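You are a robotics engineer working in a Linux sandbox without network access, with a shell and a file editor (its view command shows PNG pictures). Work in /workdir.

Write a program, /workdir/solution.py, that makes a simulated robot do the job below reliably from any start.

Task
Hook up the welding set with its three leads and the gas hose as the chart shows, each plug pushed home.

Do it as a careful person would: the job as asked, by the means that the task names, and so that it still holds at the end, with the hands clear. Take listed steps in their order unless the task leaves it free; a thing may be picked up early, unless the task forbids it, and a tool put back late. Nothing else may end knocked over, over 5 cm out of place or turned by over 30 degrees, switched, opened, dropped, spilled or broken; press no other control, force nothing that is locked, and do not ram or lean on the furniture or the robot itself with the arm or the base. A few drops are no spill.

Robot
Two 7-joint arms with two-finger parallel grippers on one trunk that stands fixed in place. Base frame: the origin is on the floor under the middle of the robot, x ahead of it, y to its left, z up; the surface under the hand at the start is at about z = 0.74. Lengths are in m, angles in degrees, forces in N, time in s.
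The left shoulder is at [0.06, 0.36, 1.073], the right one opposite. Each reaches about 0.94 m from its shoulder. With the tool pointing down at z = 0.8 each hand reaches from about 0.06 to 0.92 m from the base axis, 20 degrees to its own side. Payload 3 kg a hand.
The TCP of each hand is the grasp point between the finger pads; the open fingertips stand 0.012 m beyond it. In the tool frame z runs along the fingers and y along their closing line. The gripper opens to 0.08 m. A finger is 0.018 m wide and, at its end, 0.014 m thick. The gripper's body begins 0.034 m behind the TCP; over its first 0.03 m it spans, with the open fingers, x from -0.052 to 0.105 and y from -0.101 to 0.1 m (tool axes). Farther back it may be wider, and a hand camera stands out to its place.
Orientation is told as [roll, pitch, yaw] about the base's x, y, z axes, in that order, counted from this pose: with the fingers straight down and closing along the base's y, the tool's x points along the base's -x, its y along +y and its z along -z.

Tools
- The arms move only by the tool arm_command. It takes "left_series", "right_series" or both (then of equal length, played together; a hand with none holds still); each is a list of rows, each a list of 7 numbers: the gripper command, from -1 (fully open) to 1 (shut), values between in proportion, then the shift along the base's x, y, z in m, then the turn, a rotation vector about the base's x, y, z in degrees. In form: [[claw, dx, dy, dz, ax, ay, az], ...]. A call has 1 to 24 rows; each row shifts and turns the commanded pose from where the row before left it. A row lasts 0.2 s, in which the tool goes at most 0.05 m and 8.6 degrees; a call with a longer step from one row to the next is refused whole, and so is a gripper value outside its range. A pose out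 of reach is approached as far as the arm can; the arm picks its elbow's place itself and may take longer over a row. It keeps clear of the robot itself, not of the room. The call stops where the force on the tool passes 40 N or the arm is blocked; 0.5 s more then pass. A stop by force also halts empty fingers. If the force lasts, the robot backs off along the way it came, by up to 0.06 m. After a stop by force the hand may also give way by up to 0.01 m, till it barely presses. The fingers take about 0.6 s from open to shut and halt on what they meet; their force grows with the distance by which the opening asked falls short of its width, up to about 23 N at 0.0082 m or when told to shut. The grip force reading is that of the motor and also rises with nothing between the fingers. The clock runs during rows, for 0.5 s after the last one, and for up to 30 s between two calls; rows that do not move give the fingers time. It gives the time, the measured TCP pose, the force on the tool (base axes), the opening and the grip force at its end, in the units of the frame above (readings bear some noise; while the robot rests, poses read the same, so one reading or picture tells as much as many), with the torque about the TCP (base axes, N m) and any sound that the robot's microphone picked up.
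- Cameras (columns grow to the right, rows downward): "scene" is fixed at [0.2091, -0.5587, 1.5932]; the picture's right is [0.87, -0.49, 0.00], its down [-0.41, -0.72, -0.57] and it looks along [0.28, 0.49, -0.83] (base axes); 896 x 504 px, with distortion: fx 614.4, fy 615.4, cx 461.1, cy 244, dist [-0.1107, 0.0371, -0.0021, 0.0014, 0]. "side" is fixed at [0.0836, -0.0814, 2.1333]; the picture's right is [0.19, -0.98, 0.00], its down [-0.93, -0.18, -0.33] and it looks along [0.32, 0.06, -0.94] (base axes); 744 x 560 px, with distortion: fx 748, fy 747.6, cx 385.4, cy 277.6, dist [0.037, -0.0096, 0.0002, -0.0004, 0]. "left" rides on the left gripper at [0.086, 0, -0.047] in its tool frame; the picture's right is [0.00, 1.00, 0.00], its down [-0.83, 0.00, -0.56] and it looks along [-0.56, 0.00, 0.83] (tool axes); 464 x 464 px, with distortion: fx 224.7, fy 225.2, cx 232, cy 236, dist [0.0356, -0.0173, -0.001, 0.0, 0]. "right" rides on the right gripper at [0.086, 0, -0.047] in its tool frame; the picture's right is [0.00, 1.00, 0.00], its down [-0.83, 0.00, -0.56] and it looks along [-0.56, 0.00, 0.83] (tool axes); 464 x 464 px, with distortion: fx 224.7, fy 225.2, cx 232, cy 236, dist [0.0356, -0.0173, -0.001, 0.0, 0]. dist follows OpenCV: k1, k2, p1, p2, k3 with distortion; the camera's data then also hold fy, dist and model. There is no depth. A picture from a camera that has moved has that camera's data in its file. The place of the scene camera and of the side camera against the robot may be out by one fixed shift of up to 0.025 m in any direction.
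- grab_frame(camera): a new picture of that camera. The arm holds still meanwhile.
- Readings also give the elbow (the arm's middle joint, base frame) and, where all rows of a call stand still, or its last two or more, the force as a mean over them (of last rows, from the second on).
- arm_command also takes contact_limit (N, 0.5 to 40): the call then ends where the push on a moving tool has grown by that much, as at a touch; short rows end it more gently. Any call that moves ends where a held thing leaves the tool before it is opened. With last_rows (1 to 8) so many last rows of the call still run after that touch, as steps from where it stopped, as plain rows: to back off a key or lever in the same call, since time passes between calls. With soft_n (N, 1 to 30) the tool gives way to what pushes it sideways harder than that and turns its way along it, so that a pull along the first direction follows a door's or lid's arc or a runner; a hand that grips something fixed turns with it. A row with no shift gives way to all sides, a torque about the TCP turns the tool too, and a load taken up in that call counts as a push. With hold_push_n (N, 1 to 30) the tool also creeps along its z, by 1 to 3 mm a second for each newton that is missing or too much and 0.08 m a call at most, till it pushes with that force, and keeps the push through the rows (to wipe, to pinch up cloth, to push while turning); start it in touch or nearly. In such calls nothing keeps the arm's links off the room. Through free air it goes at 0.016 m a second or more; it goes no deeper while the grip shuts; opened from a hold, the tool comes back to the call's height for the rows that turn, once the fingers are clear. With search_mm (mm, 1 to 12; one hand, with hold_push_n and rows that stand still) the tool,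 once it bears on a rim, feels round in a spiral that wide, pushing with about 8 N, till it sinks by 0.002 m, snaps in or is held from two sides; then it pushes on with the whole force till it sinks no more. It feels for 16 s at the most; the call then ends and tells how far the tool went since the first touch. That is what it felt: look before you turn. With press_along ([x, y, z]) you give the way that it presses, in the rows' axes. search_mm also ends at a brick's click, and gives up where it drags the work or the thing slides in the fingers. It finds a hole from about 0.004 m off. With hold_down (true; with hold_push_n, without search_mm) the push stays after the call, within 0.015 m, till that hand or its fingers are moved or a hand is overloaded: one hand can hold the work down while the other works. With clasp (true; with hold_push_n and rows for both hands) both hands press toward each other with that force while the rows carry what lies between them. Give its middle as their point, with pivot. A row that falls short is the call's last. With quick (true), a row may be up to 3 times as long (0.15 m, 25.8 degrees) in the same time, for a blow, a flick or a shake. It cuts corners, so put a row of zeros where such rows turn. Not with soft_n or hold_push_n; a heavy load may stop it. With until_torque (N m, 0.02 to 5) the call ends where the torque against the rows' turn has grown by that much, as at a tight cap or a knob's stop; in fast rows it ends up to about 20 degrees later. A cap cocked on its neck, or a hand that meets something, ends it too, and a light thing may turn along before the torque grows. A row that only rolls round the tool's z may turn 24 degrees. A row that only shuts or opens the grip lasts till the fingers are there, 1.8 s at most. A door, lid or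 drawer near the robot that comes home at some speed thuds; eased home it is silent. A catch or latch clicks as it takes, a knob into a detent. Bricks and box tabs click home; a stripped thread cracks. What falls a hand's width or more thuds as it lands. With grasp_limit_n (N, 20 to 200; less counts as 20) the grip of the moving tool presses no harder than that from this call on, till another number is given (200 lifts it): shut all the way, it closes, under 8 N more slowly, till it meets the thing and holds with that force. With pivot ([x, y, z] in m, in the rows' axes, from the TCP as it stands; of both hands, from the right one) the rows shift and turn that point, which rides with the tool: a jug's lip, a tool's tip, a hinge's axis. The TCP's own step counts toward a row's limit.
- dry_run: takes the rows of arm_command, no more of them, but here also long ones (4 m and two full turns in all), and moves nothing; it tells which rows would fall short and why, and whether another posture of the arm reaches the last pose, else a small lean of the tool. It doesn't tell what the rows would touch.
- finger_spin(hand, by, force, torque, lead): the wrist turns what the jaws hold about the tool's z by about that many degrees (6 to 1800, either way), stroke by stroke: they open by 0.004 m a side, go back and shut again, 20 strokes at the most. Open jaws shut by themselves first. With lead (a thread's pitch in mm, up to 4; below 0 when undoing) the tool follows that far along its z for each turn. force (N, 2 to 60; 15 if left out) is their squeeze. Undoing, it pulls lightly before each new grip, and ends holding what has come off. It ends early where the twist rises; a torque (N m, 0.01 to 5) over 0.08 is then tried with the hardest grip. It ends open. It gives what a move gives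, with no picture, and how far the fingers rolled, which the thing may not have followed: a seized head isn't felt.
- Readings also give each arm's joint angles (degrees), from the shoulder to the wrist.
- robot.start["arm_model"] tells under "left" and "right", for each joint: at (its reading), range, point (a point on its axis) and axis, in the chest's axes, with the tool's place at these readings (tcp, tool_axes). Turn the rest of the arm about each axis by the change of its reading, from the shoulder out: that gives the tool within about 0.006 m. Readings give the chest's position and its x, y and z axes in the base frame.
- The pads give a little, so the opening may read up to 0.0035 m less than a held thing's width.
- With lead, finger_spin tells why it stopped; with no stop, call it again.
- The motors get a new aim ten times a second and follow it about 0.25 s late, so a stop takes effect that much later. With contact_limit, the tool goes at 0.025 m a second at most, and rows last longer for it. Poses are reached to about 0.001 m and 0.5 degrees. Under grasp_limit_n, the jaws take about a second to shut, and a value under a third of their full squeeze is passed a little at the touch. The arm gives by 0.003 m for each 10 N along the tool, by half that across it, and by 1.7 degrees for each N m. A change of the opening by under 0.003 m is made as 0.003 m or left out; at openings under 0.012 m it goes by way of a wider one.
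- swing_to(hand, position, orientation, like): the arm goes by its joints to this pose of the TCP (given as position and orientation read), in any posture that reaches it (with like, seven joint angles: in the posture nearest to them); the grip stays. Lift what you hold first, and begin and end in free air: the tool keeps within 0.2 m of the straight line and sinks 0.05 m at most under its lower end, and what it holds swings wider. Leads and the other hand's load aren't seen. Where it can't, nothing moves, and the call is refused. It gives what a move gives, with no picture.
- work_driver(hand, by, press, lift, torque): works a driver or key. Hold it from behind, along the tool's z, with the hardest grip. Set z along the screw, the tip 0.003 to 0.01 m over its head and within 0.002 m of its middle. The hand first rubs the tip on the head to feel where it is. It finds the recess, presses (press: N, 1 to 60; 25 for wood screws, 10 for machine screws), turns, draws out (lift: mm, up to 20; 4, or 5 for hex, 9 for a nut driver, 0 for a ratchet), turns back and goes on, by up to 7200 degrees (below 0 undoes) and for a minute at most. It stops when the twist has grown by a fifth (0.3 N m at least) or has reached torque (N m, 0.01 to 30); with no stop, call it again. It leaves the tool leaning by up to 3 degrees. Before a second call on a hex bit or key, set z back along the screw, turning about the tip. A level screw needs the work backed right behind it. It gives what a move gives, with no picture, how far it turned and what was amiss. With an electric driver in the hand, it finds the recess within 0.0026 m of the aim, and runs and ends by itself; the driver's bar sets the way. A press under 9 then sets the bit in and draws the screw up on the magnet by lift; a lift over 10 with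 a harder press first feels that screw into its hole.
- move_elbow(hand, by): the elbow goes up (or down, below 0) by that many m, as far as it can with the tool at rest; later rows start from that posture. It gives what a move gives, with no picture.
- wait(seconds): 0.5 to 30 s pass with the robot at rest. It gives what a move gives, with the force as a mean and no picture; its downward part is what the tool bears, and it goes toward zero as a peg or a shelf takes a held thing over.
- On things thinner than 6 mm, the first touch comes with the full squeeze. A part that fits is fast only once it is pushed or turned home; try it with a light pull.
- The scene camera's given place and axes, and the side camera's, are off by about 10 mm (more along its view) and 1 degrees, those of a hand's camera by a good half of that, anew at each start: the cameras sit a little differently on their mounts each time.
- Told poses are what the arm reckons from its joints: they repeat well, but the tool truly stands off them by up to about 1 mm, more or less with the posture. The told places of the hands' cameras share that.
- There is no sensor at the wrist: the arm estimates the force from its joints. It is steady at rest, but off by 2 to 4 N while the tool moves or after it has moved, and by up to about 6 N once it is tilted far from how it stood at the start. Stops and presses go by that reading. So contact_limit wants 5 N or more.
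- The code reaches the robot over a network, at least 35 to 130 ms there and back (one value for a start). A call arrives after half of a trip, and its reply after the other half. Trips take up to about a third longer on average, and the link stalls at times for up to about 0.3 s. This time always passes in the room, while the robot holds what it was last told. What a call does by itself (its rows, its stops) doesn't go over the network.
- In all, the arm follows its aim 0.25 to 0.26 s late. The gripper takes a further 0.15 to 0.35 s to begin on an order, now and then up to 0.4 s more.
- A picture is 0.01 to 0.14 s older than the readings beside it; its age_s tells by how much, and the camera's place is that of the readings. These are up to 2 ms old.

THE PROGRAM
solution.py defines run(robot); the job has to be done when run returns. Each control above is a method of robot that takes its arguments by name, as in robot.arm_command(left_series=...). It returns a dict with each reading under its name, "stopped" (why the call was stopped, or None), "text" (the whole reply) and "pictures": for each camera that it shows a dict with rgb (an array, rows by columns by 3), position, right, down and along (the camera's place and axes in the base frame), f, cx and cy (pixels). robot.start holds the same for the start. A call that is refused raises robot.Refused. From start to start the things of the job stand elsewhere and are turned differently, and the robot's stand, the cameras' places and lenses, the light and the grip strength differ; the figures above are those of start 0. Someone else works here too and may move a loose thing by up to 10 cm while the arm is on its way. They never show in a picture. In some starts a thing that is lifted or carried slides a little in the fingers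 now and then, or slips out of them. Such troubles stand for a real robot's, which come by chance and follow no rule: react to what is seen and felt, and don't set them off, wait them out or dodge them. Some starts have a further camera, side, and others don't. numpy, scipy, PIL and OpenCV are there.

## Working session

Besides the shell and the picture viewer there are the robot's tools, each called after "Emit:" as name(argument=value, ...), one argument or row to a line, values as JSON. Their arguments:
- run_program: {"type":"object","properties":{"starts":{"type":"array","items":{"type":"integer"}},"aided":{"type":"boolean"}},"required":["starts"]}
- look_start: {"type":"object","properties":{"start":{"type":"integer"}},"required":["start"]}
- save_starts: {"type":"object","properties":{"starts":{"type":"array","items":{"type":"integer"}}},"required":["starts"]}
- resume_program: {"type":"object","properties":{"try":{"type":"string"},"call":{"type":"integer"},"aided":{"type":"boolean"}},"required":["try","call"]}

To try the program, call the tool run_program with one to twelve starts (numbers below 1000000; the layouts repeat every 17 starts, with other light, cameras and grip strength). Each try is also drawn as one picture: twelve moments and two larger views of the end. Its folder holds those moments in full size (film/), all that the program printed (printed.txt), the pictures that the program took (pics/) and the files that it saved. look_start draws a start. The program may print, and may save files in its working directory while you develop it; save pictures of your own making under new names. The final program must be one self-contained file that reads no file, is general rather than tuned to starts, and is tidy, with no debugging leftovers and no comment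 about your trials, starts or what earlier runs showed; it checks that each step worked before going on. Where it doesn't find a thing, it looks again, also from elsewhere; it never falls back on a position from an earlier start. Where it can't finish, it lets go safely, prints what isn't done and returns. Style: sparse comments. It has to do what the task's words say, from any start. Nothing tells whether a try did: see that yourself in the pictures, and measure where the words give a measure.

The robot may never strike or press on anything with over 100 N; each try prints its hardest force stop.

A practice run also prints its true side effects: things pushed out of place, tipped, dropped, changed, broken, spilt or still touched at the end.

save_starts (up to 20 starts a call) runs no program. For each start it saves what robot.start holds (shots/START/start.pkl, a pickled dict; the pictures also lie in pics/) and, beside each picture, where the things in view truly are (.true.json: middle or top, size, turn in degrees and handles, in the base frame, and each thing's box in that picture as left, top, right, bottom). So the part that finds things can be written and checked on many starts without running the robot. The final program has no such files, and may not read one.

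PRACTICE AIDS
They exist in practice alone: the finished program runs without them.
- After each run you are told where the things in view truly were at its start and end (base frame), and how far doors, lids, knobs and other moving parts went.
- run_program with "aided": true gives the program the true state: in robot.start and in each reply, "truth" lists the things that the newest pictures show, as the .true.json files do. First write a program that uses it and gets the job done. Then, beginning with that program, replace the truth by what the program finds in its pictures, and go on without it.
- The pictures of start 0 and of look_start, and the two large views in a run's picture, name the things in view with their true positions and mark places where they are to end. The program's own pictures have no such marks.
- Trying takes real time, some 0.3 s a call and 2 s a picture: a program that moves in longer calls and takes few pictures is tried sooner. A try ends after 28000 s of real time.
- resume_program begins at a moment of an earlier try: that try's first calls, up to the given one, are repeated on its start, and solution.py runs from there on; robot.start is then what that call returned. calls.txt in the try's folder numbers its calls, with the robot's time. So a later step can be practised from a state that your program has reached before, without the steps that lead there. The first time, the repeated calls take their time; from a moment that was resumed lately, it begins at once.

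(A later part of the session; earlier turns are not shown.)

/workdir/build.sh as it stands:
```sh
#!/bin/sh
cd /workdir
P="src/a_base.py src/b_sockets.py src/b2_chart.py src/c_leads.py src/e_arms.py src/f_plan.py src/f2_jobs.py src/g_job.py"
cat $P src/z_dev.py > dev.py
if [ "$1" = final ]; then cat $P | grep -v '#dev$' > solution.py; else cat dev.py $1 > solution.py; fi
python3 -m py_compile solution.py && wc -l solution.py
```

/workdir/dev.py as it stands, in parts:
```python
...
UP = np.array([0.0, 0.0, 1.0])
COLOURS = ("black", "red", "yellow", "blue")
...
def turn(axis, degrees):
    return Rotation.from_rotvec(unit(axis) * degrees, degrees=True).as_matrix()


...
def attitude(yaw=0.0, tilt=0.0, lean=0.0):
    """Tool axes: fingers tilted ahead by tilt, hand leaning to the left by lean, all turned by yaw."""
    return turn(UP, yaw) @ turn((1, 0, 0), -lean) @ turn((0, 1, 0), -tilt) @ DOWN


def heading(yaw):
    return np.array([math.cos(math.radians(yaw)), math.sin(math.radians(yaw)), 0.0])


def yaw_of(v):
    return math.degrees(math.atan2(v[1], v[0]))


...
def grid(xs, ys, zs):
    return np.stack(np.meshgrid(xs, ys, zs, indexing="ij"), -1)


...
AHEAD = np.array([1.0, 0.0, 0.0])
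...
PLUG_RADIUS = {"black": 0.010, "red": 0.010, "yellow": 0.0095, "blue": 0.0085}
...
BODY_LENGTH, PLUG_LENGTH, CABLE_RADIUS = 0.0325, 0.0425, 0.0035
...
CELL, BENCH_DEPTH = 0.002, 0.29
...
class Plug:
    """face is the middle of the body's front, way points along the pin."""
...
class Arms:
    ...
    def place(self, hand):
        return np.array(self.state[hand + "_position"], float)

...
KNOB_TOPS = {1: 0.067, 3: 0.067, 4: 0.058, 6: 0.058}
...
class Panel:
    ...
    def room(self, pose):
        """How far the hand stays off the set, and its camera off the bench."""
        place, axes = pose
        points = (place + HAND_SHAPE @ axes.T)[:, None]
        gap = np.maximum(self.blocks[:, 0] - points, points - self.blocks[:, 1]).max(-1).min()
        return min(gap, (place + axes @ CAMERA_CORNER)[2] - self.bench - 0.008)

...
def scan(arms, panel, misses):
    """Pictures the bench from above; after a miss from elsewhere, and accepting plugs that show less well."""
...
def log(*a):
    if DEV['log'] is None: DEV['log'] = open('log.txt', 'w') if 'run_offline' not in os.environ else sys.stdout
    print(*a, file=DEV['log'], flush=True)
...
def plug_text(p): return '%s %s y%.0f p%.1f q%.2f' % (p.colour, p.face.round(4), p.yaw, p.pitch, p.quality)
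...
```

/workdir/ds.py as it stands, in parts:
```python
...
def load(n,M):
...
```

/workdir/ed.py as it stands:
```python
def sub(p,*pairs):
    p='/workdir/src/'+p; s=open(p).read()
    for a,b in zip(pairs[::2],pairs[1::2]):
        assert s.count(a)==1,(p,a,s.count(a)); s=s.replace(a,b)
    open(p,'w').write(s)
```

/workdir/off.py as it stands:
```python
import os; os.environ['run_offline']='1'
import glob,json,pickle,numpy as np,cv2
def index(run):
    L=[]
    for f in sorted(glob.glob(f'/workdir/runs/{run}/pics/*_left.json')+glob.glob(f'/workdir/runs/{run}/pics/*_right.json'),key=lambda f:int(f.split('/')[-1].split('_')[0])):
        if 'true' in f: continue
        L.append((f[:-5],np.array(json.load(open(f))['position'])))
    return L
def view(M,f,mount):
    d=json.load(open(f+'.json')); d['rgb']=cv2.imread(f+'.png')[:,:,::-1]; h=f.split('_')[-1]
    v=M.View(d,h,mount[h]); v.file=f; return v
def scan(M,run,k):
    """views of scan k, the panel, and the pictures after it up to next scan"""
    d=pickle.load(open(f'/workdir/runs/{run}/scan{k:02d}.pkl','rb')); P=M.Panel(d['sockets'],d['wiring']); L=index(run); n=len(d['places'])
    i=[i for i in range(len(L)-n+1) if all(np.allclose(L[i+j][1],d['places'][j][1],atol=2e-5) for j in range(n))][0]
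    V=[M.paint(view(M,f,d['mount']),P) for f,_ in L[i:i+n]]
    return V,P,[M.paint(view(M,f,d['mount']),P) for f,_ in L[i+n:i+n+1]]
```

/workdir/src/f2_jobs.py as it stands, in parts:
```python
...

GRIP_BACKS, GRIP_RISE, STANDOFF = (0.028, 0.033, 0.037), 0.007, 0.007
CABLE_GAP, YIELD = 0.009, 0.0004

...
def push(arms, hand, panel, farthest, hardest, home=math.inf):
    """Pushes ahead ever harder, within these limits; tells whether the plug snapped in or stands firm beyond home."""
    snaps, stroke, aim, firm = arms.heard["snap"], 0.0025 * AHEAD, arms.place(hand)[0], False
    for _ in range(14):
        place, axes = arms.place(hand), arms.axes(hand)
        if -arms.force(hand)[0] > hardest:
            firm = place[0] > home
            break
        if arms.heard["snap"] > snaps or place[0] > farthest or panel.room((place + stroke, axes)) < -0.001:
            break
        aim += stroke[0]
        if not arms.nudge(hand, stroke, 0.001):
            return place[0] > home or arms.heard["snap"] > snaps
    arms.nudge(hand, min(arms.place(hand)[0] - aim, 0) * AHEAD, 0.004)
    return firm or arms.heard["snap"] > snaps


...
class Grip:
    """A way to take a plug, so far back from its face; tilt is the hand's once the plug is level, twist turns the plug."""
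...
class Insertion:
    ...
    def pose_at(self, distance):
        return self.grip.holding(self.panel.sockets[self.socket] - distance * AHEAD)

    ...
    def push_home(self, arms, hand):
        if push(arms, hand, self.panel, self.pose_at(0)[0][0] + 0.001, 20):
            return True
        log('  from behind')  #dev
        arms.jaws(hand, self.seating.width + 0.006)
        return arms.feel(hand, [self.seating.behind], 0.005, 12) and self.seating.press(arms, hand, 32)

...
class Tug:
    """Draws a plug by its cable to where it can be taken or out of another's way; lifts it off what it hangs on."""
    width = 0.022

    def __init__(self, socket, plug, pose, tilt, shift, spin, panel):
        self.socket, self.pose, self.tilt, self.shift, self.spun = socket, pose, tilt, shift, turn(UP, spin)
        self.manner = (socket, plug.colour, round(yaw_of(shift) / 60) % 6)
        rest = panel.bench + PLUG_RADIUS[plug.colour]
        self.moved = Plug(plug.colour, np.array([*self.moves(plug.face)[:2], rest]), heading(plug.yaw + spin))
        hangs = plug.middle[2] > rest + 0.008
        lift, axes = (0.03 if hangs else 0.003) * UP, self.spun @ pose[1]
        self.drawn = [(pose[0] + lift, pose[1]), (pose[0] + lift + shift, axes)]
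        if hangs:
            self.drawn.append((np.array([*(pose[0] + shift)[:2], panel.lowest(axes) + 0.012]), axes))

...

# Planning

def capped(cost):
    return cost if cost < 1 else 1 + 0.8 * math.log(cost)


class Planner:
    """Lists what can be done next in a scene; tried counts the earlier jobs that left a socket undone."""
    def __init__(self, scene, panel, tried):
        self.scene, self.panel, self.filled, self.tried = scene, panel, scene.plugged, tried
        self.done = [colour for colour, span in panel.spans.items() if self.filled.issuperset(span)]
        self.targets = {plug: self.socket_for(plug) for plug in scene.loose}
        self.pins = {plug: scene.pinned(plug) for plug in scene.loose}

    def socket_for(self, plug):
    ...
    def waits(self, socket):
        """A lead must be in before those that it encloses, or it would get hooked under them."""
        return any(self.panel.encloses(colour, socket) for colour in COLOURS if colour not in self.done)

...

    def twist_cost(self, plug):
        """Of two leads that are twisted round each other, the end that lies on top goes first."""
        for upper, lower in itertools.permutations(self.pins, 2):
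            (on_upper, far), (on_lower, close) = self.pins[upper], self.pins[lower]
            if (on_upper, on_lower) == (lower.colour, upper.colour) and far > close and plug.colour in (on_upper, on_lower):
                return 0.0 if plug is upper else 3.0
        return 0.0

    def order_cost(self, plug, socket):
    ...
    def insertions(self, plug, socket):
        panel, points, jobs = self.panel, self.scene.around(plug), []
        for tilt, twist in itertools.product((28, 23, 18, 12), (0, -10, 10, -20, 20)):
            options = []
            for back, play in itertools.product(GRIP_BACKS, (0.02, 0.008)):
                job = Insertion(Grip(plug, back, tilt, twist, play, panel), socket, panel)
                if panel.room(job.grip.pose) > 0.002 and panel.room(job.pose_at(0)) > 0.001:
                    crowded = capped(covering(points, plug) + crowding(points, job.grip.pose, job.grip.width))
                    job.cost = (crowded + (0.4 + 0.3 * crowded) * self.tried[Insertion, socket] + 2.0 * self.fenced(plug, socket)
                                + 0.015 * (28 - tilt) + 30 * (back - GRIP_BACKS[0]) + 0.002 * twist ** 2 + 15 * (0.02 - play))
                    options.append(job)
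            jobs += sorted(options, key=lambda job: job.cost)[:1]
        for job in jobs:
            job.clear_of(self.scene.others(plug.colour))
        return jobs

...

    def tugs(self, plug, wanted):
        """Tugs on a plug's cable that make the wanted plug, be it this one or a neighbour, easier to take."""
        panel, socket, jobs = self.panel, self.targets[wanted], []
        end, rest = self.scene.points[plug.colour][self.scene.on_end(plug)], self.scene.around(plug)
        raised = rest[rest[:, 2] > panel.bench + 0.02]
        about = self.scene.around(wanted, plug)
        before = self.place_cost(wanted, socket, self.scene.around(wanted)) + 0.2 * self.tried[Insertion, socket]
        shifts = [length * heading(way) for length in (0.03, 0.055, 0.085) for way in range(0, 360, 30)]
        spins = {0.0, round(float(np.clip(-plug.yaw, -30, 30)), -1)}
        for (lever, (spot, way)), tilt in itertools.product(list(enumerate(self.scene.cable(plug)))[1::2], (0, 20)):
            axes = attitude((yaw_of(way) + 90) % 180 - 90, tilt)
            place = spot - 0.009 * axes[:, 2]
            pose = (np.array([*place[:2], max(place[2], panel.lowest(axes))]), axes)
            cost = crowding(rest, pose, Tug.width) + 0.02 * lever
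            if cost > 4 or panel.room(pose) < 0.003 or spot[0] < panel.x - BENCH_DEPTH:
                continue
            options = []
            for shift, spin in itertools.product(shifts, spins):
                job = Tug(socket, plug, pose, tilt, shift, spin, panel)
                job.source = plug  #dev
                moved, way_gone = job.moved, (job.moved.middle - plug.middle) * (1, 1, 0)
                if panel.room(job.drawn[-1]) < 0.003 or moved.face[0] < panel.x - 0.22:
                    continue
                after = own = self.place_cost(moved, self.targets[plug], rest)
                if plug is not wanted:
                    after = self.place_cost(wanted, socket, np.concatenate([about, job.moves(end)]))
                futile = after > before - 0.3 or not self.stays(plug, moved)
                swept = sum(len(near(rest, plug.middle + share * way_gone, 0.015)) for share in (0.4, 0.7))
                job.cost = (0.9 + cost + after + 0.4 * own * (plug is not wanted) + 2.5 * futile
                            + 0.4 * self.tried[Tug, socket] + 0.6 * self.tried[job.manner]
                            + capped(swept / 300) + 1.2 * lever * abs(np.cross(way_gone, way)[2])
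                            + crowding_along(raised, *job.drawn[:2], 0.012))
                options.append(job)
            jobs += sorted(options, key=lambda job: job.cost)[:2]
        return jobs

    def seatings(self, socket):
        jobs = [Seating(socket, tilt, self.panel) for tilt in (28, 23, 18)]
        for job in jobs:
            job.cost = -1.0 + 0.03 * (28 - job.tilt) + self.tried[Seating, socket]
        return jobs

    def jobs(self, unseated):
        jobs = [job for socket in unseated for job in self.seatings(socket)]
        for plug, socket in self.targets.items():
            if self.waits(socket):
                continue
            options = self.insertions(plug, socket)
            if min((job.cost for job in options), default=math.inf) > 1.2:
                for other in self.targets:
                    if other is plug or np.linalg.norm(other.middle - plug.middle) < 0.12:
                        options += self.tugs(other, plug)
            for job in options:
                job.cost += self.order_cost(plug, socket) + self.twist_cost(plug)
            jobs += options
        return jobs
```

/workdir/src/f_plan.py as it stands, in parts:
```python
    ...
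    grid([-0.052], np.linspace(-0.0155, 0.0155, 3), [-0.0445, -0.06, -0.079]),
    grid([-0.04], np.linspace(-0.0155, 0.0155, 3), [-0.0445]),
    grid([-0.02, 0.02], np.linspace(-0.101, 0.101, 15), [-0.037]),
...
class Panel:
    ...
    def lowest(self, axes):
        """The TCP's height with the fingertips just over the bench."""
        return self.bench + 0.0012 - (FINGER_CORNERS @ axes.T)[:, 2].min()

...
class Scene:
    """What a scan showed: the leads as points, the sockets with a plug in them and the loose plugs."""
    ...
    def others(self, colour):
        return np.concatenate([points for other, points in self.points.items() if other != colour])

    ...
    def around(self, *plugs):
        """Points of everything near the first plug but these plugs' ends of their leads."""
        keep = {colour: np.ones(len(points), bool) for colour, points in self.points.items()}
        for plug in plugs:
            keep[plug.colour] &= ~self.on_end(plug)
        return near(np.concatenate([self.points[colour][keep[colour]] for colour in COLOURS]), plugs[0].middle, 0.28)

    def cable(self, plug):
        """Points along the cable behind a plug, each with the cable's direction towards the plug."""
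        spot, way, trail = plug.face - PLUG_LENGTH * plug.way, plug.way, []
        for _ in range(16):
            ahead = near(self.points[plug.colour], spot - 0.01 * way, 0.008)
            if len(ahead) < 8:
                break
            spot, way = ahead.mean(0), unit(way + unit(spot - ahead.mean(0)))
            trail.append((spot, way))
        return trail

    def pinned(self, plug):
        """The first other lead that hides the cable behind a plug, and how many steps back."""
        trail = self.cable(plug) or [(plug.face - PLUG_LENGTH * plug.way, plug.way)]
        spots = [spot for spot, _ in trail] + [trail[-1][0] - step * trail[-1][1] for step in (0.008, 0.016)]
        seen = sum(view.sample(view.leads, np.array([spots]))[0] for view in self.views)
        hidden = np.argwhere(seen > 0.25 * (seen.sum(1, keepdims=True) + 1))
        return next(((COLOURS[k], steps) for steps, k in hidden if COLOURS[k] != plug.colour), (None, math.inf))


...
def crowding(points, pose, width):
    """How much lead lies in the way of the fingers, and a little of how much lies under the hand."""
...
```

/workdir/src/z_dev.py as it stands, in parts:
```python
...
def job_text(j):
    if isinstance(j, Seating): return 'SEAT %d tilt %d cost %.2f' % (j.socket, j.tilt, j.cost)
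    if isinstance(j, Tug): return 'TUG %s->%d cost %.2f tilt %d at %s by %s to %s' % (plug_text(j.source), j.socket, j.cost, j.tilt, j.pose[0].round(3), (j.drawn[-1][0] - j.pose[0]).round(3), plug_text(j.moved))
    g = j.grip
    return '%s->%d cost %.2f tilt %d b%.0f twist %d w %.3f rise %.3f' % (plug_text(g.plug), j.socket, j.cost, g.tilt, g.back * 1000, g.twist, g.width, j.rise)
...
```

View /workdir/v/a.png

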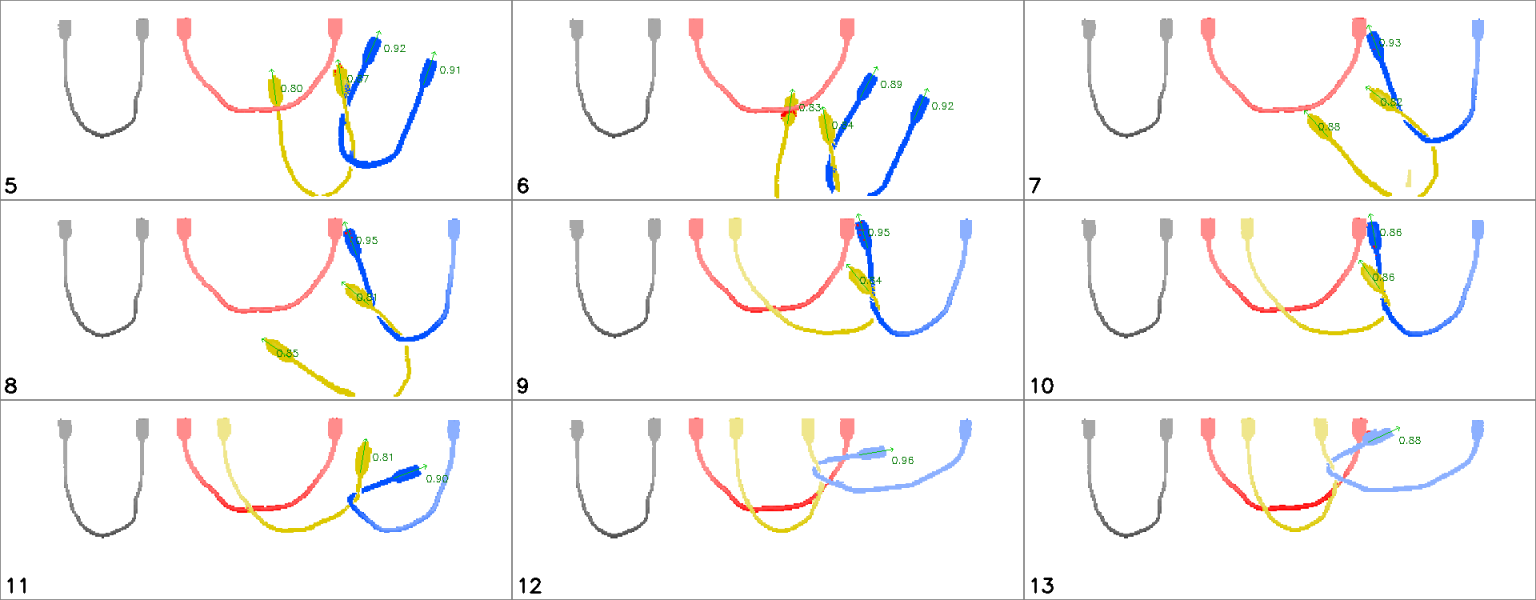

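```bash
cd /workdir
cat > st3.py <<'EOF'
import re,glob,sys,numpy as np,collections
rows=[]; S=collections.Counter()
for f in sum([sorted(glob.glob('runs/%s_start*/log.txt'%r)) for r in sys.argv[1:]],[]):
    for job in open(f).read().split('\nJOB ')[1:]:
        job=job.split('\nSCAN')[0]; head=job.split('\n')[0]; ok='True' in job.split('RESULT')[1][:10]
        if 'SEAT' in head: S['seat',ok]+=1; continue
        m=re.search(r'found (\w+) (\w+) \[\s*(\S+)\s+(\S+)\s+(\S+?)\s*\]',job)
        if not m: continue
        pre=job[:m.start()].strip().split('\n')[-1]; x0=float(re.search(r'\[\s*(\S+)',pre).group(1)); off=float(m.group(3))
        post=job[m.end():]; behind='from behind' in post
        if behind: S['behind',m.group(1),ok]+=1
        L=[(float(re.search(r'\[\s*(\S+)',l).group(1)),float(re.search(r'F \[(\S+),',l).group(1)),'snap' in l) for l in post.split('from behind')[0].split('\n') if l.startswith('     t')]
        k=[i for i,l in enumerate(L) if l[2]]
        b=int(re.search(r' b(\d+)',head).group(1)); s=int(re.search(r'->(\d)',head).group(1))
        if k and not behind: rows.append((m.group(1),b,s,off,off+2.5*(k[0]+1),off+1000*(max(l[0] for l in L[:k[0]+2])-x0),-L[k[0]-1][1] if k[0] else 0))
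        elif 'snap' in pre: S['snap in search',m.group(1)]+=1
for k in sorted(S,key=str): print(k,S[k])
for c in ('black','red','yellow','blue'):
    R=np.array([r[3:] for r in rows if r[0]==c]); print(c,len(R))
    for n,col in zip(('found','aim at snap','x after','F before'),R.T): print('   ',n,np.percentile(col,[5,25,50,75,95,100]).round(1))
print(collections.Counter(r[1] for r in rows))
EOF
python3 st3.py 027 028 029 030 031 036
```

```text
('behind', 'black', False) 2
('behind', 'black', True) 29
('behind', 'blue', False) 1
('behind', 'blue', True) 14
('behind', 'red', False) 3
('behind', 'red', True) 13
('behind', 'yellow', False) 4
('behind', 'yellow', True) 42
('seat', False) 2
('seat', True) 9
('snap in search', 'black') 4
('snap in search', 'blue') 3
('snap in search', 'red') 2
('snap in search', 'yellow') 2
black 55
    found [-6.9 -5.8 -5.1 -4.  -2.9 -1. ]
    aim at snap [ 1.5  3.1  4.1  5.   7.9 10.1]
    x after [-2.8 -1.9 -0.8 -0.2  0.9  1.2]
    F before [ 9.  12.1 14.3 17.6 19.2 19.9]
red 71
    found [-5.7 -5.  -4.2 -3.4 -2.3 -1.5]
    aim at snap [ 2.2  4.3  5.8  6.8  8.2 10.1]
    x after [-2.1 -0.9 -0.3  0.7  1.4  1.7]
    F before [10.  13.2 15.4 16.9 18.8 20. ]
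yellow 41
    found [-5.6 -4.4 -3.6 -3.1 -1.5 -0.7]
    aim at snap [ 2.8  4.6  5.8  7.6 10.6 11.4]
    x after [-1.9 -0.6 -0.   0.9  1.7  2.8]
    F before [10.9 12.7 14.9 17.4 19.7 25.1]
blue 69
    found [-7.5 -6.6 -5.5 -4.2 -3.1 -2.3]
    aim at snap [ 1.3  3.1  4.6  6.   8.3 10.1]
    x after [-2.5 -1.6 -0.5  0.5  1.7  2.9]
    F before [11.4 13.2 15.8 17.7 19.7 19.9]
Counter({28: 214, 33: 16, 37: 6})
```

```bash
cd /workdir && cat > st4.py <<'EOF'
import os; os.environ['run_offline']='1'
import re,glob,sys,numpy as np,pickle,dev as M
from scipy.spatial.transform import Rotation as R
out=[]
for f in sum([sorted(glob.glob('runs/%s_start*/log.txt'%r)) for r in sys.argv[1:]],[]):
    try: S=pickle.load(open(f.replace('log.txt','scan00.pkl'),'rb'))['sockets']
    except Exception: continue
    for job in open(f).read().split('\nJOB ')[1:]:
        head=job.split('\n')[0]
        if 'SEAT' in head or 'TUG' in head: continue
        s=int(re.search(r'->(\d)',head).group(1)); best=None
        for l in job.split('\nSCAN')[0].split('\n'):
            m=re.match(r'\s+t\S+ \w \[(.*?)\] \[(.*?)\] F',l)
            if not m: continue
            p=np.array(m.group(1).split(),float); A=R.from_euler('xyz',np.array(m.group(2).split(','),float),degrees=True).as_matrix()@M.DOWN
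            if p[0]<S[s,0]-0.04 or p[2]<0.785 or p[2]>0.81: continue
            B=p+M.grid(np.linspace(-.052,-.03,23),[-.0155,0,.0155],[-.0445]).reshape(-1,3)@A.T
            pan=S[s,0]-B[:,0].max(); top=M.KNOB_TOPS.get(s)
            C=p+M.grid(np.linspace(-.052,-.03,23),[0],[-.0445]).reshape(-1,3)@A.T
            knob=np.maximum(S[s,0]-.012-C[:,0],C[:,2]-S[s,2]-top).min() if top else 1
            r=(round(min(pan,knob)*1000,1),round(pan*1000,1),round(knob*1000,1),s,f.split('/')[1],'STOP '+re.search(r'at (\d+) N',job).group(1) if 'passed its limit' in job else '')
            if best is None or r<best: best=r
        if best: out.append(best)
out.sort()
for r in out[:28]: print(r)
print([r for r in out[28:] if r[-1]], len(out))
EOF
python3 st4.py 017 020 021 027 028 029 030 031 036 | sed 's/np.float64//g; s/[()]//g'
```

```text
-16.5, -16.5, 1000, 7, '029_start28', ''
-14.2, -14.2, 1000, 0, '036_start80', ''
-13.7, -13.7, 1000, 0, '027_start12', ''
-12.9, -12.9, 1000, 7, '031_start45', ''
-11.6, -11.6, 1000, 0, '029_start29', ''
-11.2, -11.2, 1000, 0, '031_start46', ''
-7.7, -7.7, 1000, 7, '021_start4', ''
-4.8, -4.8, 1000, 0, '029_start19', ''
-3.9, -3.9, 1000, 0, '036_start70', ''
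-3.6, -3.6, 1000, 7, '029_start19', ''
-3.4, -3.4, 1000, 0, '031_start38', ''
-2.9, -2.9, 1000, 0, '030_start36', ''
-2.3, -2.3, 1000, 0, '029_start21', ''
-1.7, -1.7, 1000, 0, '031_start53', ''
-1.2, -1.2, 1000, 0, '029_start22', ''
-1.2, 2.8, -1.2, 1, '036_start80', ''
-0.9, 11.0, -0.9, 1, '029_start19', ''
-0.8, 0.8, -0.8, 3, '031_start101', ''
-0.7, -0.7, 4.1, 4, '031_start54', ''
-0.7, -0.7, 4.4, 6, '031_start54', ''
-0.7, -0.7, 1000, 5, '028_start7', ''
-0.7, 3.2, -0.7, 3, '029_start20', ''
-0.7, 8.6, -0.7, 1, '029_start20', ''
-0.6, -0.6, 1000, 5, '029_start28', ''
-0.6, 3.1, -0.6, 1, '036_start71', ''
-0.5, -0.5, 1.9, 6, '029_start28', ''
-0.5, -0.5, 1000, 7, '036_start70', ''
-0.5, 2.1, -0.5, 3, '036_start71', ''
[0.2, 4.0, 0.2, 1, '036_start76', 'STOP 70', 0.4, 7.3, 0.4, 3, '017_start6', 'STOP 47', 0.6, 8.9, 0.6, 3, '017_start0', 'STOP 49', 0.7, 0.7, 6.4, 6, '036_start135', 'STOP 78'] 438
```

```bash
cd /workdir && cp -r src old/src_v6 && python3 - <<'EOF'
from ed import sub
sub('f_plan.py', '''    grid([-0.040], np''' if False else '''    grid([-0.04], np.linspace(-0.0155, 0.0155, 3), [-0.0445]),''', '''    grid(np.linspace(-0.05, -0.032, 10), np.linspace(-0.0155, 0.0155, 3), [-0.0445]),''')
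sub('f2_jobs.py', '(0.028, 0.033, 0.037), 0.007, 0.007', '(0.031, 0.034, 0.037), 0.007, 0.007',
 'CABLE_GAP, YIELD = 0.009, 0.0004', 'CABLE_GAP, YIELD, LUNGE = 0.009, 0.0004, 0.006',
 '''        if arms.heard["snap"] > snaps or place[0] > farthest or panel.room((place + stroke, axes)) < -0.001:
''', '''        lunged = place + min(aim + stroke[0] - place[0], LUNGE) * AHEAD
        if arms.heard["snap"] > snaps or place[0] > farthest or panel.room((lunged, axes)) < 0.001:
''',
 'self.pose_at(0)[0][0] + 0.001, 20)', 'self.pose_at(0)[0][0], 20)',
 '''+ 0.002 * twist ** 2 + 15 * (0.02 - play))''', '''+ 0.002 * twist ** 2 + 15 * (0.02 - play)
                                + 0.15 * (panel.room(job.pose_at(-0.004)) < 0.001))''')
EOF
./build.sh; cat t_plan.py; cat > t_tug2.py <<'EOF'
import os; os.environ['run_offline']='1'
import sys,dev as M,off,numpy as np,collections
for a in sys.argv[1:]:
    run,k=a.split(':'); V,P,_=off.scan(M,run,int(k)); S=M.Scene(V,P); pl=M.Planner(S,P,collections.Counter())
    for plug in S.loose:
        print(a,M.plug_text(plug),'room',[round(P.room(M.Grip(plug,.037,t,tw,.02,P).pose),3) for t in (28,12) for tw in (0,20,-20)])
        rest=S.around(plug)
        for lever,(spot,way) in list(enumerate(S.cable(plug)))[1::2]:
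            o=[]
            for tilt in (0,20):
                axes=M.attitude((M.yaw_of(way)+90)%180-90,tilt); place=spot-.009*axes[:,2]; pose=(np.array([*place[:2],max(place[2],P.lowest(axes))]),axes)
                o+=[round(M.crowding(rest,pose,.022),1),round(P.room(pose),3)]
            print('  ',lever,spot.round(3),round(M.yaw_of(way)),np.array(o))
EOF
python3 t_tug2.py 036_start118:9 036_start88:13
```

```text
1236 solution.py
import off, dev as M, numpy as np, sys, time
run,k=sys.argv[1],int(sys.argv[2]); V,P,_=off.scan(M,run,k); t=time.time()
sc=M.Scene(V,P); t1=time.time()
J=M.Planner(sc,P,M.Counter()).jobs([]); print(len(sc.loose),len(J),t1-t,time.time()-t1); M.log_jobs(J)
036_start118:9 blue [ 0.6615 -0.2169  0.7487] y-52 p-8.2 q0.85 room [np.float64(-0.051), np.float64(-0.027), np.float64(-0.064), np.float64(-0.061), np.float64(-0.042), np.float64(-0.069)]
   1 [ 0.621 -0.172  0.761] -42 [10.8   -0.037  4.9   -0.019]
   3 [ 0.606 -0.161  0.766] -37 [ 4.4   -0.016  4.4   -0.   ]
   5 [ 0.592 -0.155  0.769] -26 [5.9   0.005 9.4   0.026]
036_start88:13 blue [ 0.5965 -0.1682  0.7992] y-65 p0.3 q0.88 room [np.float64(-0.048), np.float64(-0.028), np.float64(-0.057), np.float64(-0.055), np.float64(-0.04), np.float64(-0.058)]
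   1 [ 0.57  -0.112  0.796] -64 [ 2.5   -0.049  2.6   -0.038]
   3 [ 0.562 -0.095  0.791] -65 [ 1.    -0.041  0.8   -0.031]
   5 [ 0.554 -0.081  0.786] -60 [ 3.8   -0.031  4.1   -0.02 ]
   7 [ 0.541 -0.069  0.783] -46 [ 5.4   -0.01   4.8    0.007]
```

```bash
cd /workdir && python3 - <<'EOF'
from ed import sub
sub('f_plan.py', '''    def cable(self, plug):
        """Points along the cable behind a plug, each with the cable's direction towards the plug."""
        spot, way, trail = plug.face - PLUG_LENGTH * plug.way, plug.way, []
        for _ in range(16):''', '''    def cable(self, plug, steps=16):
        """Points along the cable behind a plug, 1 cm apart, each with the cable's direction towards the plug."""
        spot, way, trail = plug.face - PLUG_LENGTH * plug.way, plug.way, []
        for _ in range(steps):''',
'''        """The first other lead that hides the cable behind a plug, and how many steps back."""''',
'''        """The first other lead that hides the cable behind a plug, how many steps back and where."""''',
'''        return next(((COLOURS[k], steps) for steps, k in hidden if COLOURS[k] != plug.colour), (None, math.inf))
''', '''        return next(((COLOURS[k], steps, spots[steps]) for steps, k in hidden if COLOURS[k] != plug.colour), (None, 0, None))

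    def twists(self):
        """Pairs of plugs whose cables are twisted round each other, the upper one first, and where that one is pinned."""
        pins = {plug: self.pinned(plug) for plug in self.loose}
        for upper, lower in itertools.permutations(self.loose, 2):
            (on_upper, far, pivot), (on_lower, close, crossing) = pins[upper], pins[lower]
            if (on_upper, on_lower) == (lower.colour, upper.colour) and far > close:
                if np.linalg.norm(crossing - upper.middle) < np.linalg.norm(pivot - upper.middle) - 0.02:
                    yield upper, lower, pivot
''')
sub('f2_jobs.py', '''# Planning
''', '''class Untwist(Tug):
    """Lifts a plug and swings it about the place where its cable is pinned, over the lead that it is twisted with."""

    def __init__(self, socket, grip, lower, pivot, spin, panel):
        place, axes = grip.pose
        super().__init__(socket, grip.plug, grip.pose, grip.tilt, turn(UP, spin) @ (place - pivot) - (place - pivot), spin, panel)
        self.width, self.manner = grip.width, (Untwist, grip.plug.colour, lower.colour)
        self.drawn = [(place + 0.03 * UP, axes)] + [(place + self.shift + lift * UP, self.spun @ axes) for lift in (0.03, 0.002)]


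# Planning
''', '''        self.pins = {plug: scene.pinned(plug) for plug in scene.loose}
''', '',
'''    def twist_cost(self, plug):
        """Of two leads that are twisted round each other, the end that lies on top goes first."""
        for upper, lower in itertools.permutations(self.pins, 2):
            (on_upper, far), (on_lower, close) = self.pins[upper], self.pins[lower]
            if (on_upper, on_lower) == (lower.colour, upper.colour) and far > close and plug.colour in (on_upper, on_lower):
                return 0.0 if plug is upper else 3.0
        return 0.0
''', '''    def twist_cost(self, plug):
        """An untwisted lead lies under the other one and goes after it, or they would be twisted anew."""
        return 3.0 * any(self.tried[Untwist, plug.colour, colour] for colour in COLOURS if colour not in self.done)
''',
'''    def seatings(self, socket):''', '''    def untwists(self, upper, lower, pivot):
        panel, rest, jobs = self.panel, self.scene.around(upper), []
        apart = (yaw_of(lower.middle - pivot) - yaw_of(upper.middle - pivot) + 180) % 360 - 180
        for tilt, play, beyond in itertools.product((25, 15, 5), (0.02, 0.008), range(12, 40, 4)):
            grip = Grip(upper, BODY_LENGTH * 0.7, tilt, 0, play, panel)
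            job = Untwist(self.targets[upper], grip, lower, pivot, apart + math.copysign(beyond, apart), panel)
            job.source = upper  #dev
            if min(panel.room(pose) for pose in [job.pose] + job.drawn) > 0.003:
                clearance = min(np.linalg.norm(rest - spot, axis=1).min() for spot in (job.moved.face, job.moved.middle))
                job.cost = (crowding(rest, job.pose, job.width) + 15 * (0.02 - play) - 40 * min(clearance, 0.045) - 0.01 * beyond
                            + 2.0 * self.tried[job.manner])
                jobs.append(job)
        return jobs

    def draws(self, plug, socket):
        """Tugs on the far part of a lead that draw its trapped end out of where it is."""
        panel, jobs = self.panel, []
        mates = [other for other in self.scene.loose if other.colour == plug.colour and other is not plug]
        anchors = [Plug(plug.colour, panel.sockets[k], AHEAD) for k in panel.spans[plug.colour] if k in self.filled]
        for mate in mates + anchors:
            trail, rest = self.scene.cable(mate, 28), self.scene.others(plug.colour)
            for lever, pose, tilt in self.cable_grips(trail[:-2]):
                for shift in TUG_SHIFTS:
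                    job = Tug(socket, plug, pose, tilt, shift * 1.3, 0.0, panel, lift=0.003)
                    job.source = plug  #dev
                    goal = job.drawn[-1][0]
                    gain = np.linalg.norm(goal - trail[-1][0]) - np.linalg.norm(pose[0] - trail[-1][0])
                    slack = 0.009 * lever + PLUG_LENGTH - np.linalg.norm(goal - mate.face)
                    if gain > 0.04 and slack > 0 and panel.room(job.drawn[-1]) > 0.003 and goal[0] > panel.x - 0.25:
                        job.cost = (6.0 - 15 * gain + 8 * slack + crowding(rest, pose, Tug.width)
                                    + 0.4 * self.tried[Tug, socket] + 0.6 * self.tried[job.manner])
                        jobs.append(job)
        return sorted(jobs, key=lambda job: job.cost)[:10]

    def seatings(self, socket):''',
'''        for (lever, (spot, way)), tilt in itertools.product(list(enumerate(self.scene.cable(plug)))[1::2], (0, 20)):
            axes = attitude((yaw_of(way) + 90) % 180 - 90, tilt)
            place = spot - 0.009 * axes[:, 2]
            pose = (np.array([*place[:2], max(place[2], panel.lowest(axes))]), axes)
            cost = crowding(rest, pose, Tug.width) + 0.02 * lever
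            if cost > 4 or panel.room(pose) < 0.003 or spot[0] < panel.x - BENCH_DEPTH:
                continue
            options = []
            for shift, spin in itertools.product(shifts, spins):
                job = Tug(socket, plug, pose, tilt, shift, spin, panel)
''', '''        lift = 0.03 if plug.middle[2] > panel.bench + PLUG_RADIUS[plug.colour] + 0.008 else 0.003
        trail = self.scene.cable(plug)
        for lever, pose, tilt in self.cable_grips(trail):
            cost = crowding(rest, pose, Tug.width) + 0.02 * lever
            if cost > 4:
                continue
            options = []
            for shift, spin in itertools.product(TUG_SHIFTS, spins):
                job = Tug(socket, plug, pose, tilt, shift, spin, panel, lift)
''', '''        shifts = [length * heading(way) for length in (0.03, 0.055, 0.085) for way in range(0, 360, 30)]
''', '',
'abs(np.cross(way_gone, way)[2])', 'abs(np.cross(way_gone, trail[lever][1])[2])',
'''    def tugs(self, plug, wanted):''', '''    def cable_grips(self, trail):
        """Poses for taking a cable along its trail, each with its number of steps back and its tilt."""
        for (lever, (spot, way)), tilt in itertools.product(list(enumerate(trail))[1::2], (0, 20)):
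            axes = attitude((yaw_of(way) + 90) % 180 - 90, tilt)
            place = spot - 0.009 * axes[:, 2]
            pose = (np.array([*place[:2], max(place[2], self.panel.lowest(axes))]), axes)
            if self.panel.room(pose) > 0.003 and spot[0] > self.panel.x - BENCH_DEPTH:
                yield lever, pose, tilt

    def tugs(self, plug, wanted):''',
'''    """Draws a plug by its cable to where it can be taken or out of another's way; lifts it off what it hangs on."""
    width = 0.022

    def __init__(self, socket, plug, pose, tilt, shift, spin, panel):''', '''    """Draws a plug by its cable to where it can be taken or out of another's way, lifted by so much."""
    width = 0.022

    def __init__(self, socket, plug, pose, tilt, shift, spin, panel, lift=0.003):''',
'''        hangs = plug.middle[2] > rest + 0.008
        lift, axes = (0.03 if hangs else 0.003) * UP, self.spun @ pose[1]
        self.drawn = [(pose[0] + lift, pose[1]), (pose[0] + lift + shift, axes)]
        if hangs:
''', '''        lifted, axes = pose[0] + lift * UP, self.spun @ pose[1]
        self.drawn = [(lifted, pose[1]), (lifted + shift, axes)]
        if lift > 0.01:
''', 'shift * 1.3, 0.0, panel, lift=0.003)', 'shift * 1.3, 0.0, panel)',
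'''CABLE_GAP, YIELD, LUNGE = 0.009, 0.0004, 0.006
''', '''CABLE_GAP, YIELD, LUNGE = 0.009, 0.0004, 0.006
TUG_SHIFTS = [length * heading(way) for length in (0.03, 0.055, 0.085) for way in range(0, 360, 30)]
''',
'''        for plug, socket in self.targets.items():
            if self.waits(socket):''', '''        for twist in self.scene.twists():
            jobs += self.untwists(*twist)
        for plug, socket in self.targets.items():
            if self.waits(socket):''',
'''                        options += self.tugs(other, plug)
''', '''                        options += self.tugs(other, plug)
            if min((job.cost for job in options), default=math.inf) > 4.5:
                options += self.draws(plug, socket)
''')
EOF
sed -i "s/if isinstance(j, Tug): return 'TUG %s->%d/if isinstance(j, Tug): return type(j).__name__.upper() + ' %s->%d/" src/z_dev.py
./build.sh; nproc; for a in "036_start118 9" "036_start88 13" "036_start118 0" "036_start88 0" "036_start135 8"; do echo == $a; python3 t_plan.py $a | cut -c1-200 | head -5; done
```

```text
1295 solution.py
2
== 036_start118 9
1 10 1.6671767234802246 0.09602165222167969
   opt TUG blue [ 0.6615 -0.2169  0.7487] y-52 p-8.2 q0.85->6 cost 3.77 tilt 20 at [ 0.54  -0.282  0.798] by [ 0.    -0.111  0.003] to blue [ 0.6615 -0.3274  0.7487] y-52 p0.0 q0.00
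== 036_start88 13
1 10 1.9542431831359863 0.09521031379699707
   opt TUG blue [ 0.5965 -0.1682  0.7992] y-65 p0.3 q0.88->6 cost 3.79 tilt 0 at [ 0.507 -0.182  0.802] by [-0.055 -0.096  0.003] to blue [ 0.5413 -0.2639  0.7489] y-65 p0.0 q0.00
== 036_start118 0
8 107 4.260289192199707 0.5456383228302002
   opt UNTWIST yellow [ 0.6356 -0.2213  0.7497] y1 p0.0 q0.79->4 cost -1.74 tilt 15 at [ 0.613 -0.222  0.757] by [-0.033 -0.087  0.002] to yellow [ 0.5982 -0.3229  0.7497] y-38 p0.0 q0.00
   opt red [ 0.6584 -0.034   0.7502] y-1 p0.0 q0.95->5 cost -0.57 tilt 28 b31 twist 0 w 0.040 rise 0.003
   opt red [0.6602 0.0696 0.7502] y-1 p0.0 q0.93->2 cost -0.30 tilt 28 b31 twist 0 w 0.040 rise 0.003
   opt black [0.6382 0.25   0.7502] y3 p0.0 q0.92->0 cost -0.11 tilt 28 b31 twist 0 w 0.040 rise 0.003
== 036_start88 0
8 121 4.049073696136475 0.601090669631958
   opt red [0.5627 0.0305 0.7504] y7 p0.0 q0.95->5 cost -0.60 tilt 28 b31 twist 0 w 0.040 rise 0.003
   opt red [0.5487 0.1334 0.7504] y8 p0.0 q0.95->2 cost -0.23 tilt 28 b31 twist 0 w 0.040 rise 0.003
   opt blue [ 0.5509 -0.2693  0.7489] y-20 p0.0 q0.93->7 cost -0.17 tilt 28 b31 twist 0 w 0.037 rise 0.003
   opt blue [ 0.5843 -0.1821  0.7489] y-24 p0.0 q0.91->6 cost -0.07 tilt 28 b31 twist 0 w 0.037 rise 0.003
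== 036_start135 8
1 26 1.6466124057769775 1.2067148685455322
   opt TUG blue [ 0.6648 -0.2341  0.7492] y-51 p0.0 q0.81->6 cost 3.77 tilt 0 at [ 0.542 -0.284  0.791] by [ 0.    -0.111  0.003] to blue [ 0.6648 -0.3446  0.7492] y-51 p0.0 q0.00
```

```bash
cd /workdir && cat > t_pin.py <<'EOF'
import off, dev as M, numpy as np, sys
for a in sys.argv[1:]:
    run,k=a.split(':'); V,P,_=off.scan(M,run,int(k)); sc=M.Scene(V,P)
    pins={p:sc.pinned(p) for p in sc.loose}
    print(a,[(p.colour,round(float(p.face[1]),2),c,int(s)) for p,(c,s,_) in pins.items() if c], 'TWIST' if list(sc.twists()) else '', flush=True)
EOF
python3 t_pin.py 036_start88:0 036_start88:1 036_start88:2 036_start88:5 036_start71:0 036_start71:1 029_start20:0 030_start37:0 031_start54:0 > /tmp/p1 & python3 t_pin.py 028_start16:0 029_start33:0 030_start50:0 031_start67:0 031_start84:0 031_start101:0 036_start135:0 > /tmp/p2; wait; cat /tmp/p1 /tmp/p2; python3 - <<'EOF'
import cv2,numpy as np
L=[]
for r in ('036_start88','036_start118'):
    L.append(cv2.resize(cv2.imread('runs/%s/scan00.jpg'%r)[20:270,360:640],None,fx=2.5,fy=2.5,interpolation=cv2.INTER_CUBIC))
cv2.imwrite('v/a.png',np.hstack(L))
EOF
```

```text
036_start88:0 [('yellow', -0.12, 'blue', 10), ('blue', -0.18, 'yellow', 7)] TWIST
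036_start88:1 [('yellow', -0.12, 'blue', 10), ('yellow', -0.02, 'red', 5), ('blue', -0.18, 'yellow', 7)] TWIST
036_start88:2 [('yellow', -0.12, 'blue', 10), ('yellow', -0.02, 'red', 0), ('blue', -0.18, 'yellow', 7)] TWIST
036_start88:5 [('yellow', -0.12, 'blue', 10), ('yellow', -0.02, 'red', 0), ('blue', -0.18, 'yellow', 7)] TWIST
036_start71:0 [('yellow', -0.13, 'blue', 11), ('blue', -0.18, 'yellow', 7)] TWIST
036_start71:1 [('yellow', -0.02, 'red', 5), ('yellow', -0.13, 'red', 2), ('blue', -0.18, 'yellow', 7)] 
029_start20:0 [('yellow', -0.12, 'blue', 10), ('blue', -0.18, 'yellow', 7)] TWIST
030_start37:0 [('yellow', -0.13, 'blue', 10), ('blue', -0.18, 'yellow', 7)] TWIST
031_start54:0 [('yellow', -0.13, 'blue', 10), ('blue', -0.18, 'yellow', 7)] TWIST
028_start16:0 [('yellow', -0.22, 'blue', 13), ('blue', -0.29, 'yellow', 8)] TWIST
029_start33:0 [('yellow', -0.22, 'blue', 12), ('blue', -0.28, 'yellow', 8)] TWIST
030_start50:0 [('yellow', -0.22, 'blue', 12), ('blue', -0.28, 'yellow', 8)] TWIST
031_start67:0 [('yellow', -0.22, 'blue', 12), ('blue', -0.29, 'yellow', 8)] TWIST
031_start84:0 [('yellow', -0.22, 'blue', 12), ('blue', -0.28, 'yellow', 8)] TWIST
031_start101:0 [('yellow', -0.22, 'blue', 13), ('blue', -0.28, 'yellow', 8)] TWIST
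036_start135:0 [('yellow', -0.22, 'blue', 12), ('blue', -0.28, 'yellow', 8)] TWIST
```

View /workdir/v/a.png

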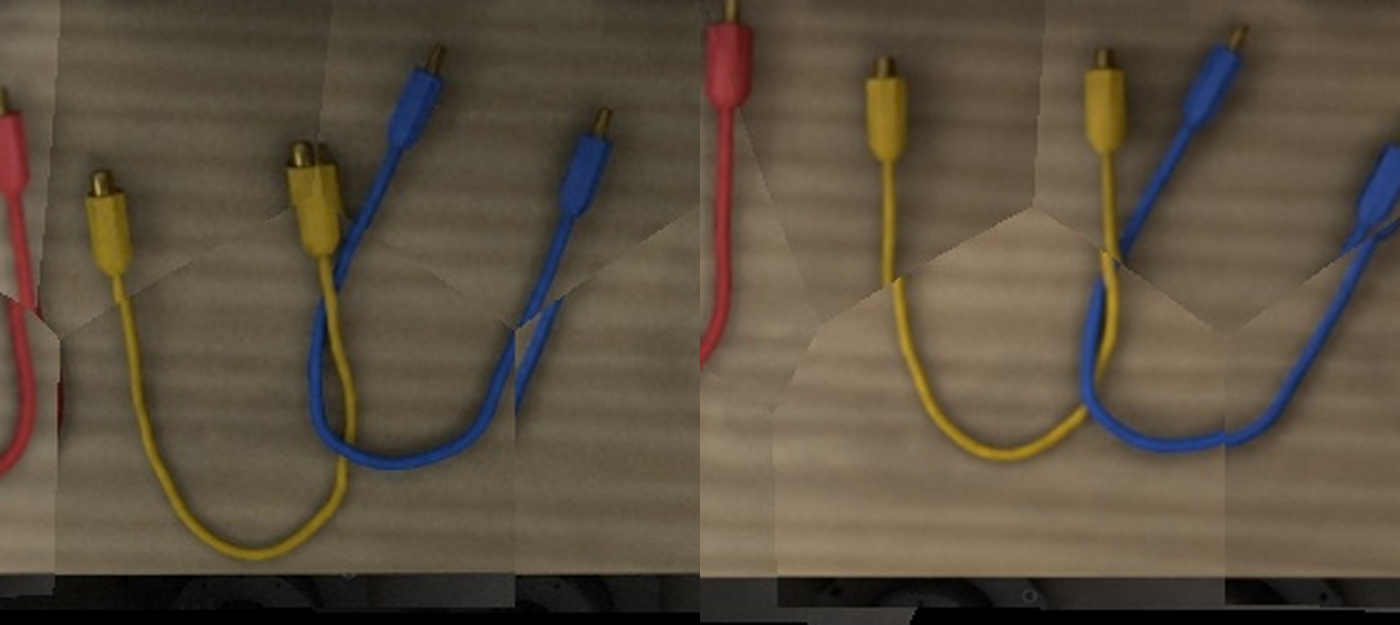

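```bash
cd /workdir && python3 - <<'EOF'
from ed import sub
sub('f2_jobs.py', '''        for tilt, play, beyond in itertools.product((25, 15, 5), (0.02, 0.008), range(12, 40, 4)):
            grip = Grip(upper, BODY_LENGTH * 0.7, tilt, 0, play, panel)
''', '''        for back, tilt, play, beyond in itertools.product((0.022, 0.012), (25, 15, 5), (0.02, 0.008), range(12, 40, 4)):
            grip = Grip(upper, back, tilt, 0, play, panel)
''', '''job.cost = (crowding(rest, job.pose, job.width) + 15 * (0.02 - play) - 40 * min(clearance, 0.045) - 0.01 * beyond
                            + 2.0 * self.tried[job.manner])''', '''job.cost = (capped(crowding(rest, job.pose, job.width)) - 15 * (play + back) - 40 * min(clearance, 0.045)
                            - 0.01 * beyond - 1.0 + 2.5 * self.tried[job.manner])''')
EOF
./build.sh; for a in "036_start118 0" "036_start88 0" "036_start71 0" "031_start54 0"; do echo == $a; python3 t_plan.py $a | cut -c1-200 | head -3; done
```

```text
1295 solution.py
== 036_start118 0
8 121 3.7561888694763184 0.5490875244140625
   opt UNTWIST yellow [ 0.6356 -0.2213  0.7497] y1 p0.0 q0.79->4 cost -3.37 tilt 15 at [ 0.614 -0.222  0.757] by [-0.033 -0.087  0.002] to yellow [ 0.5982 -0.3229  0.7497] y-38 p0.0 q0.00
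   opt red [ 0.6584 -0.034   0.7502] y-1 p0.0 q0.95->5 cost -0.57 tilt 28 b31 twist 0 w 0.040 rise 0.003
== 036_start88 0
8 163 3.8665261268615723 0.6054110527038574
   opt UNTWIST yellow [ 0.5376 -0.1242  0.7499] y9 p0.0 q0.83->4 cost -1.67 tilt 25 at [ 0.526 -0.126  0.757] by [-0.012 -0.077  0.002] to yellow [ 0.5248 -0.2081  0.7499] y-25 p0.0 q0.00
   opt red [0.5627 0.0305 0.7504] y7 p0.0 q0.95->5 cost -0.60 tilt 28 b31 twist 0 w 0.040 rise 0.003
== 036_start71 0
8 163 3.4643490314483643 0.5951962471008301
   opt UNTWIST yellow [ 0.5368 -0.1263  0.7508] y8 p0.0 q0.81->4 cost -1.45 tilt 25 at [ 0.525 -0.128  0.758] by [-0.012 -0.078  0.002] to yellow [ 0.5242 -0.2114  0.7508] y-26 p0.0 q0.00
   opt red [0.5624 0.03   0.7513] y7 p0.0 q0.94->5 cost -0.60 tilt 28 b31 twist 0 w 0.040 rise 0.003
== 031_start54 0
8 167 3.241610050201416 0.5689129829406738
   opt UNTWIST yellow [ 0.5372 -0.1256  0.7505] y7 p0.0 q0.75->4 cost -1.81 tilt 25 at [ 0.525 -0.127  0.757] by [-0.012 -0.076  0.002] to yellow [ 0.524  -0.2088  0.7505] y-27 p0.0 q0.00
   opt red [0.5626 0.03   0.751 ] y8 p0.0 q0.93->5 cost -0.60 tilt 28 b31 twist 0 w 0.040 rise 0.003
```

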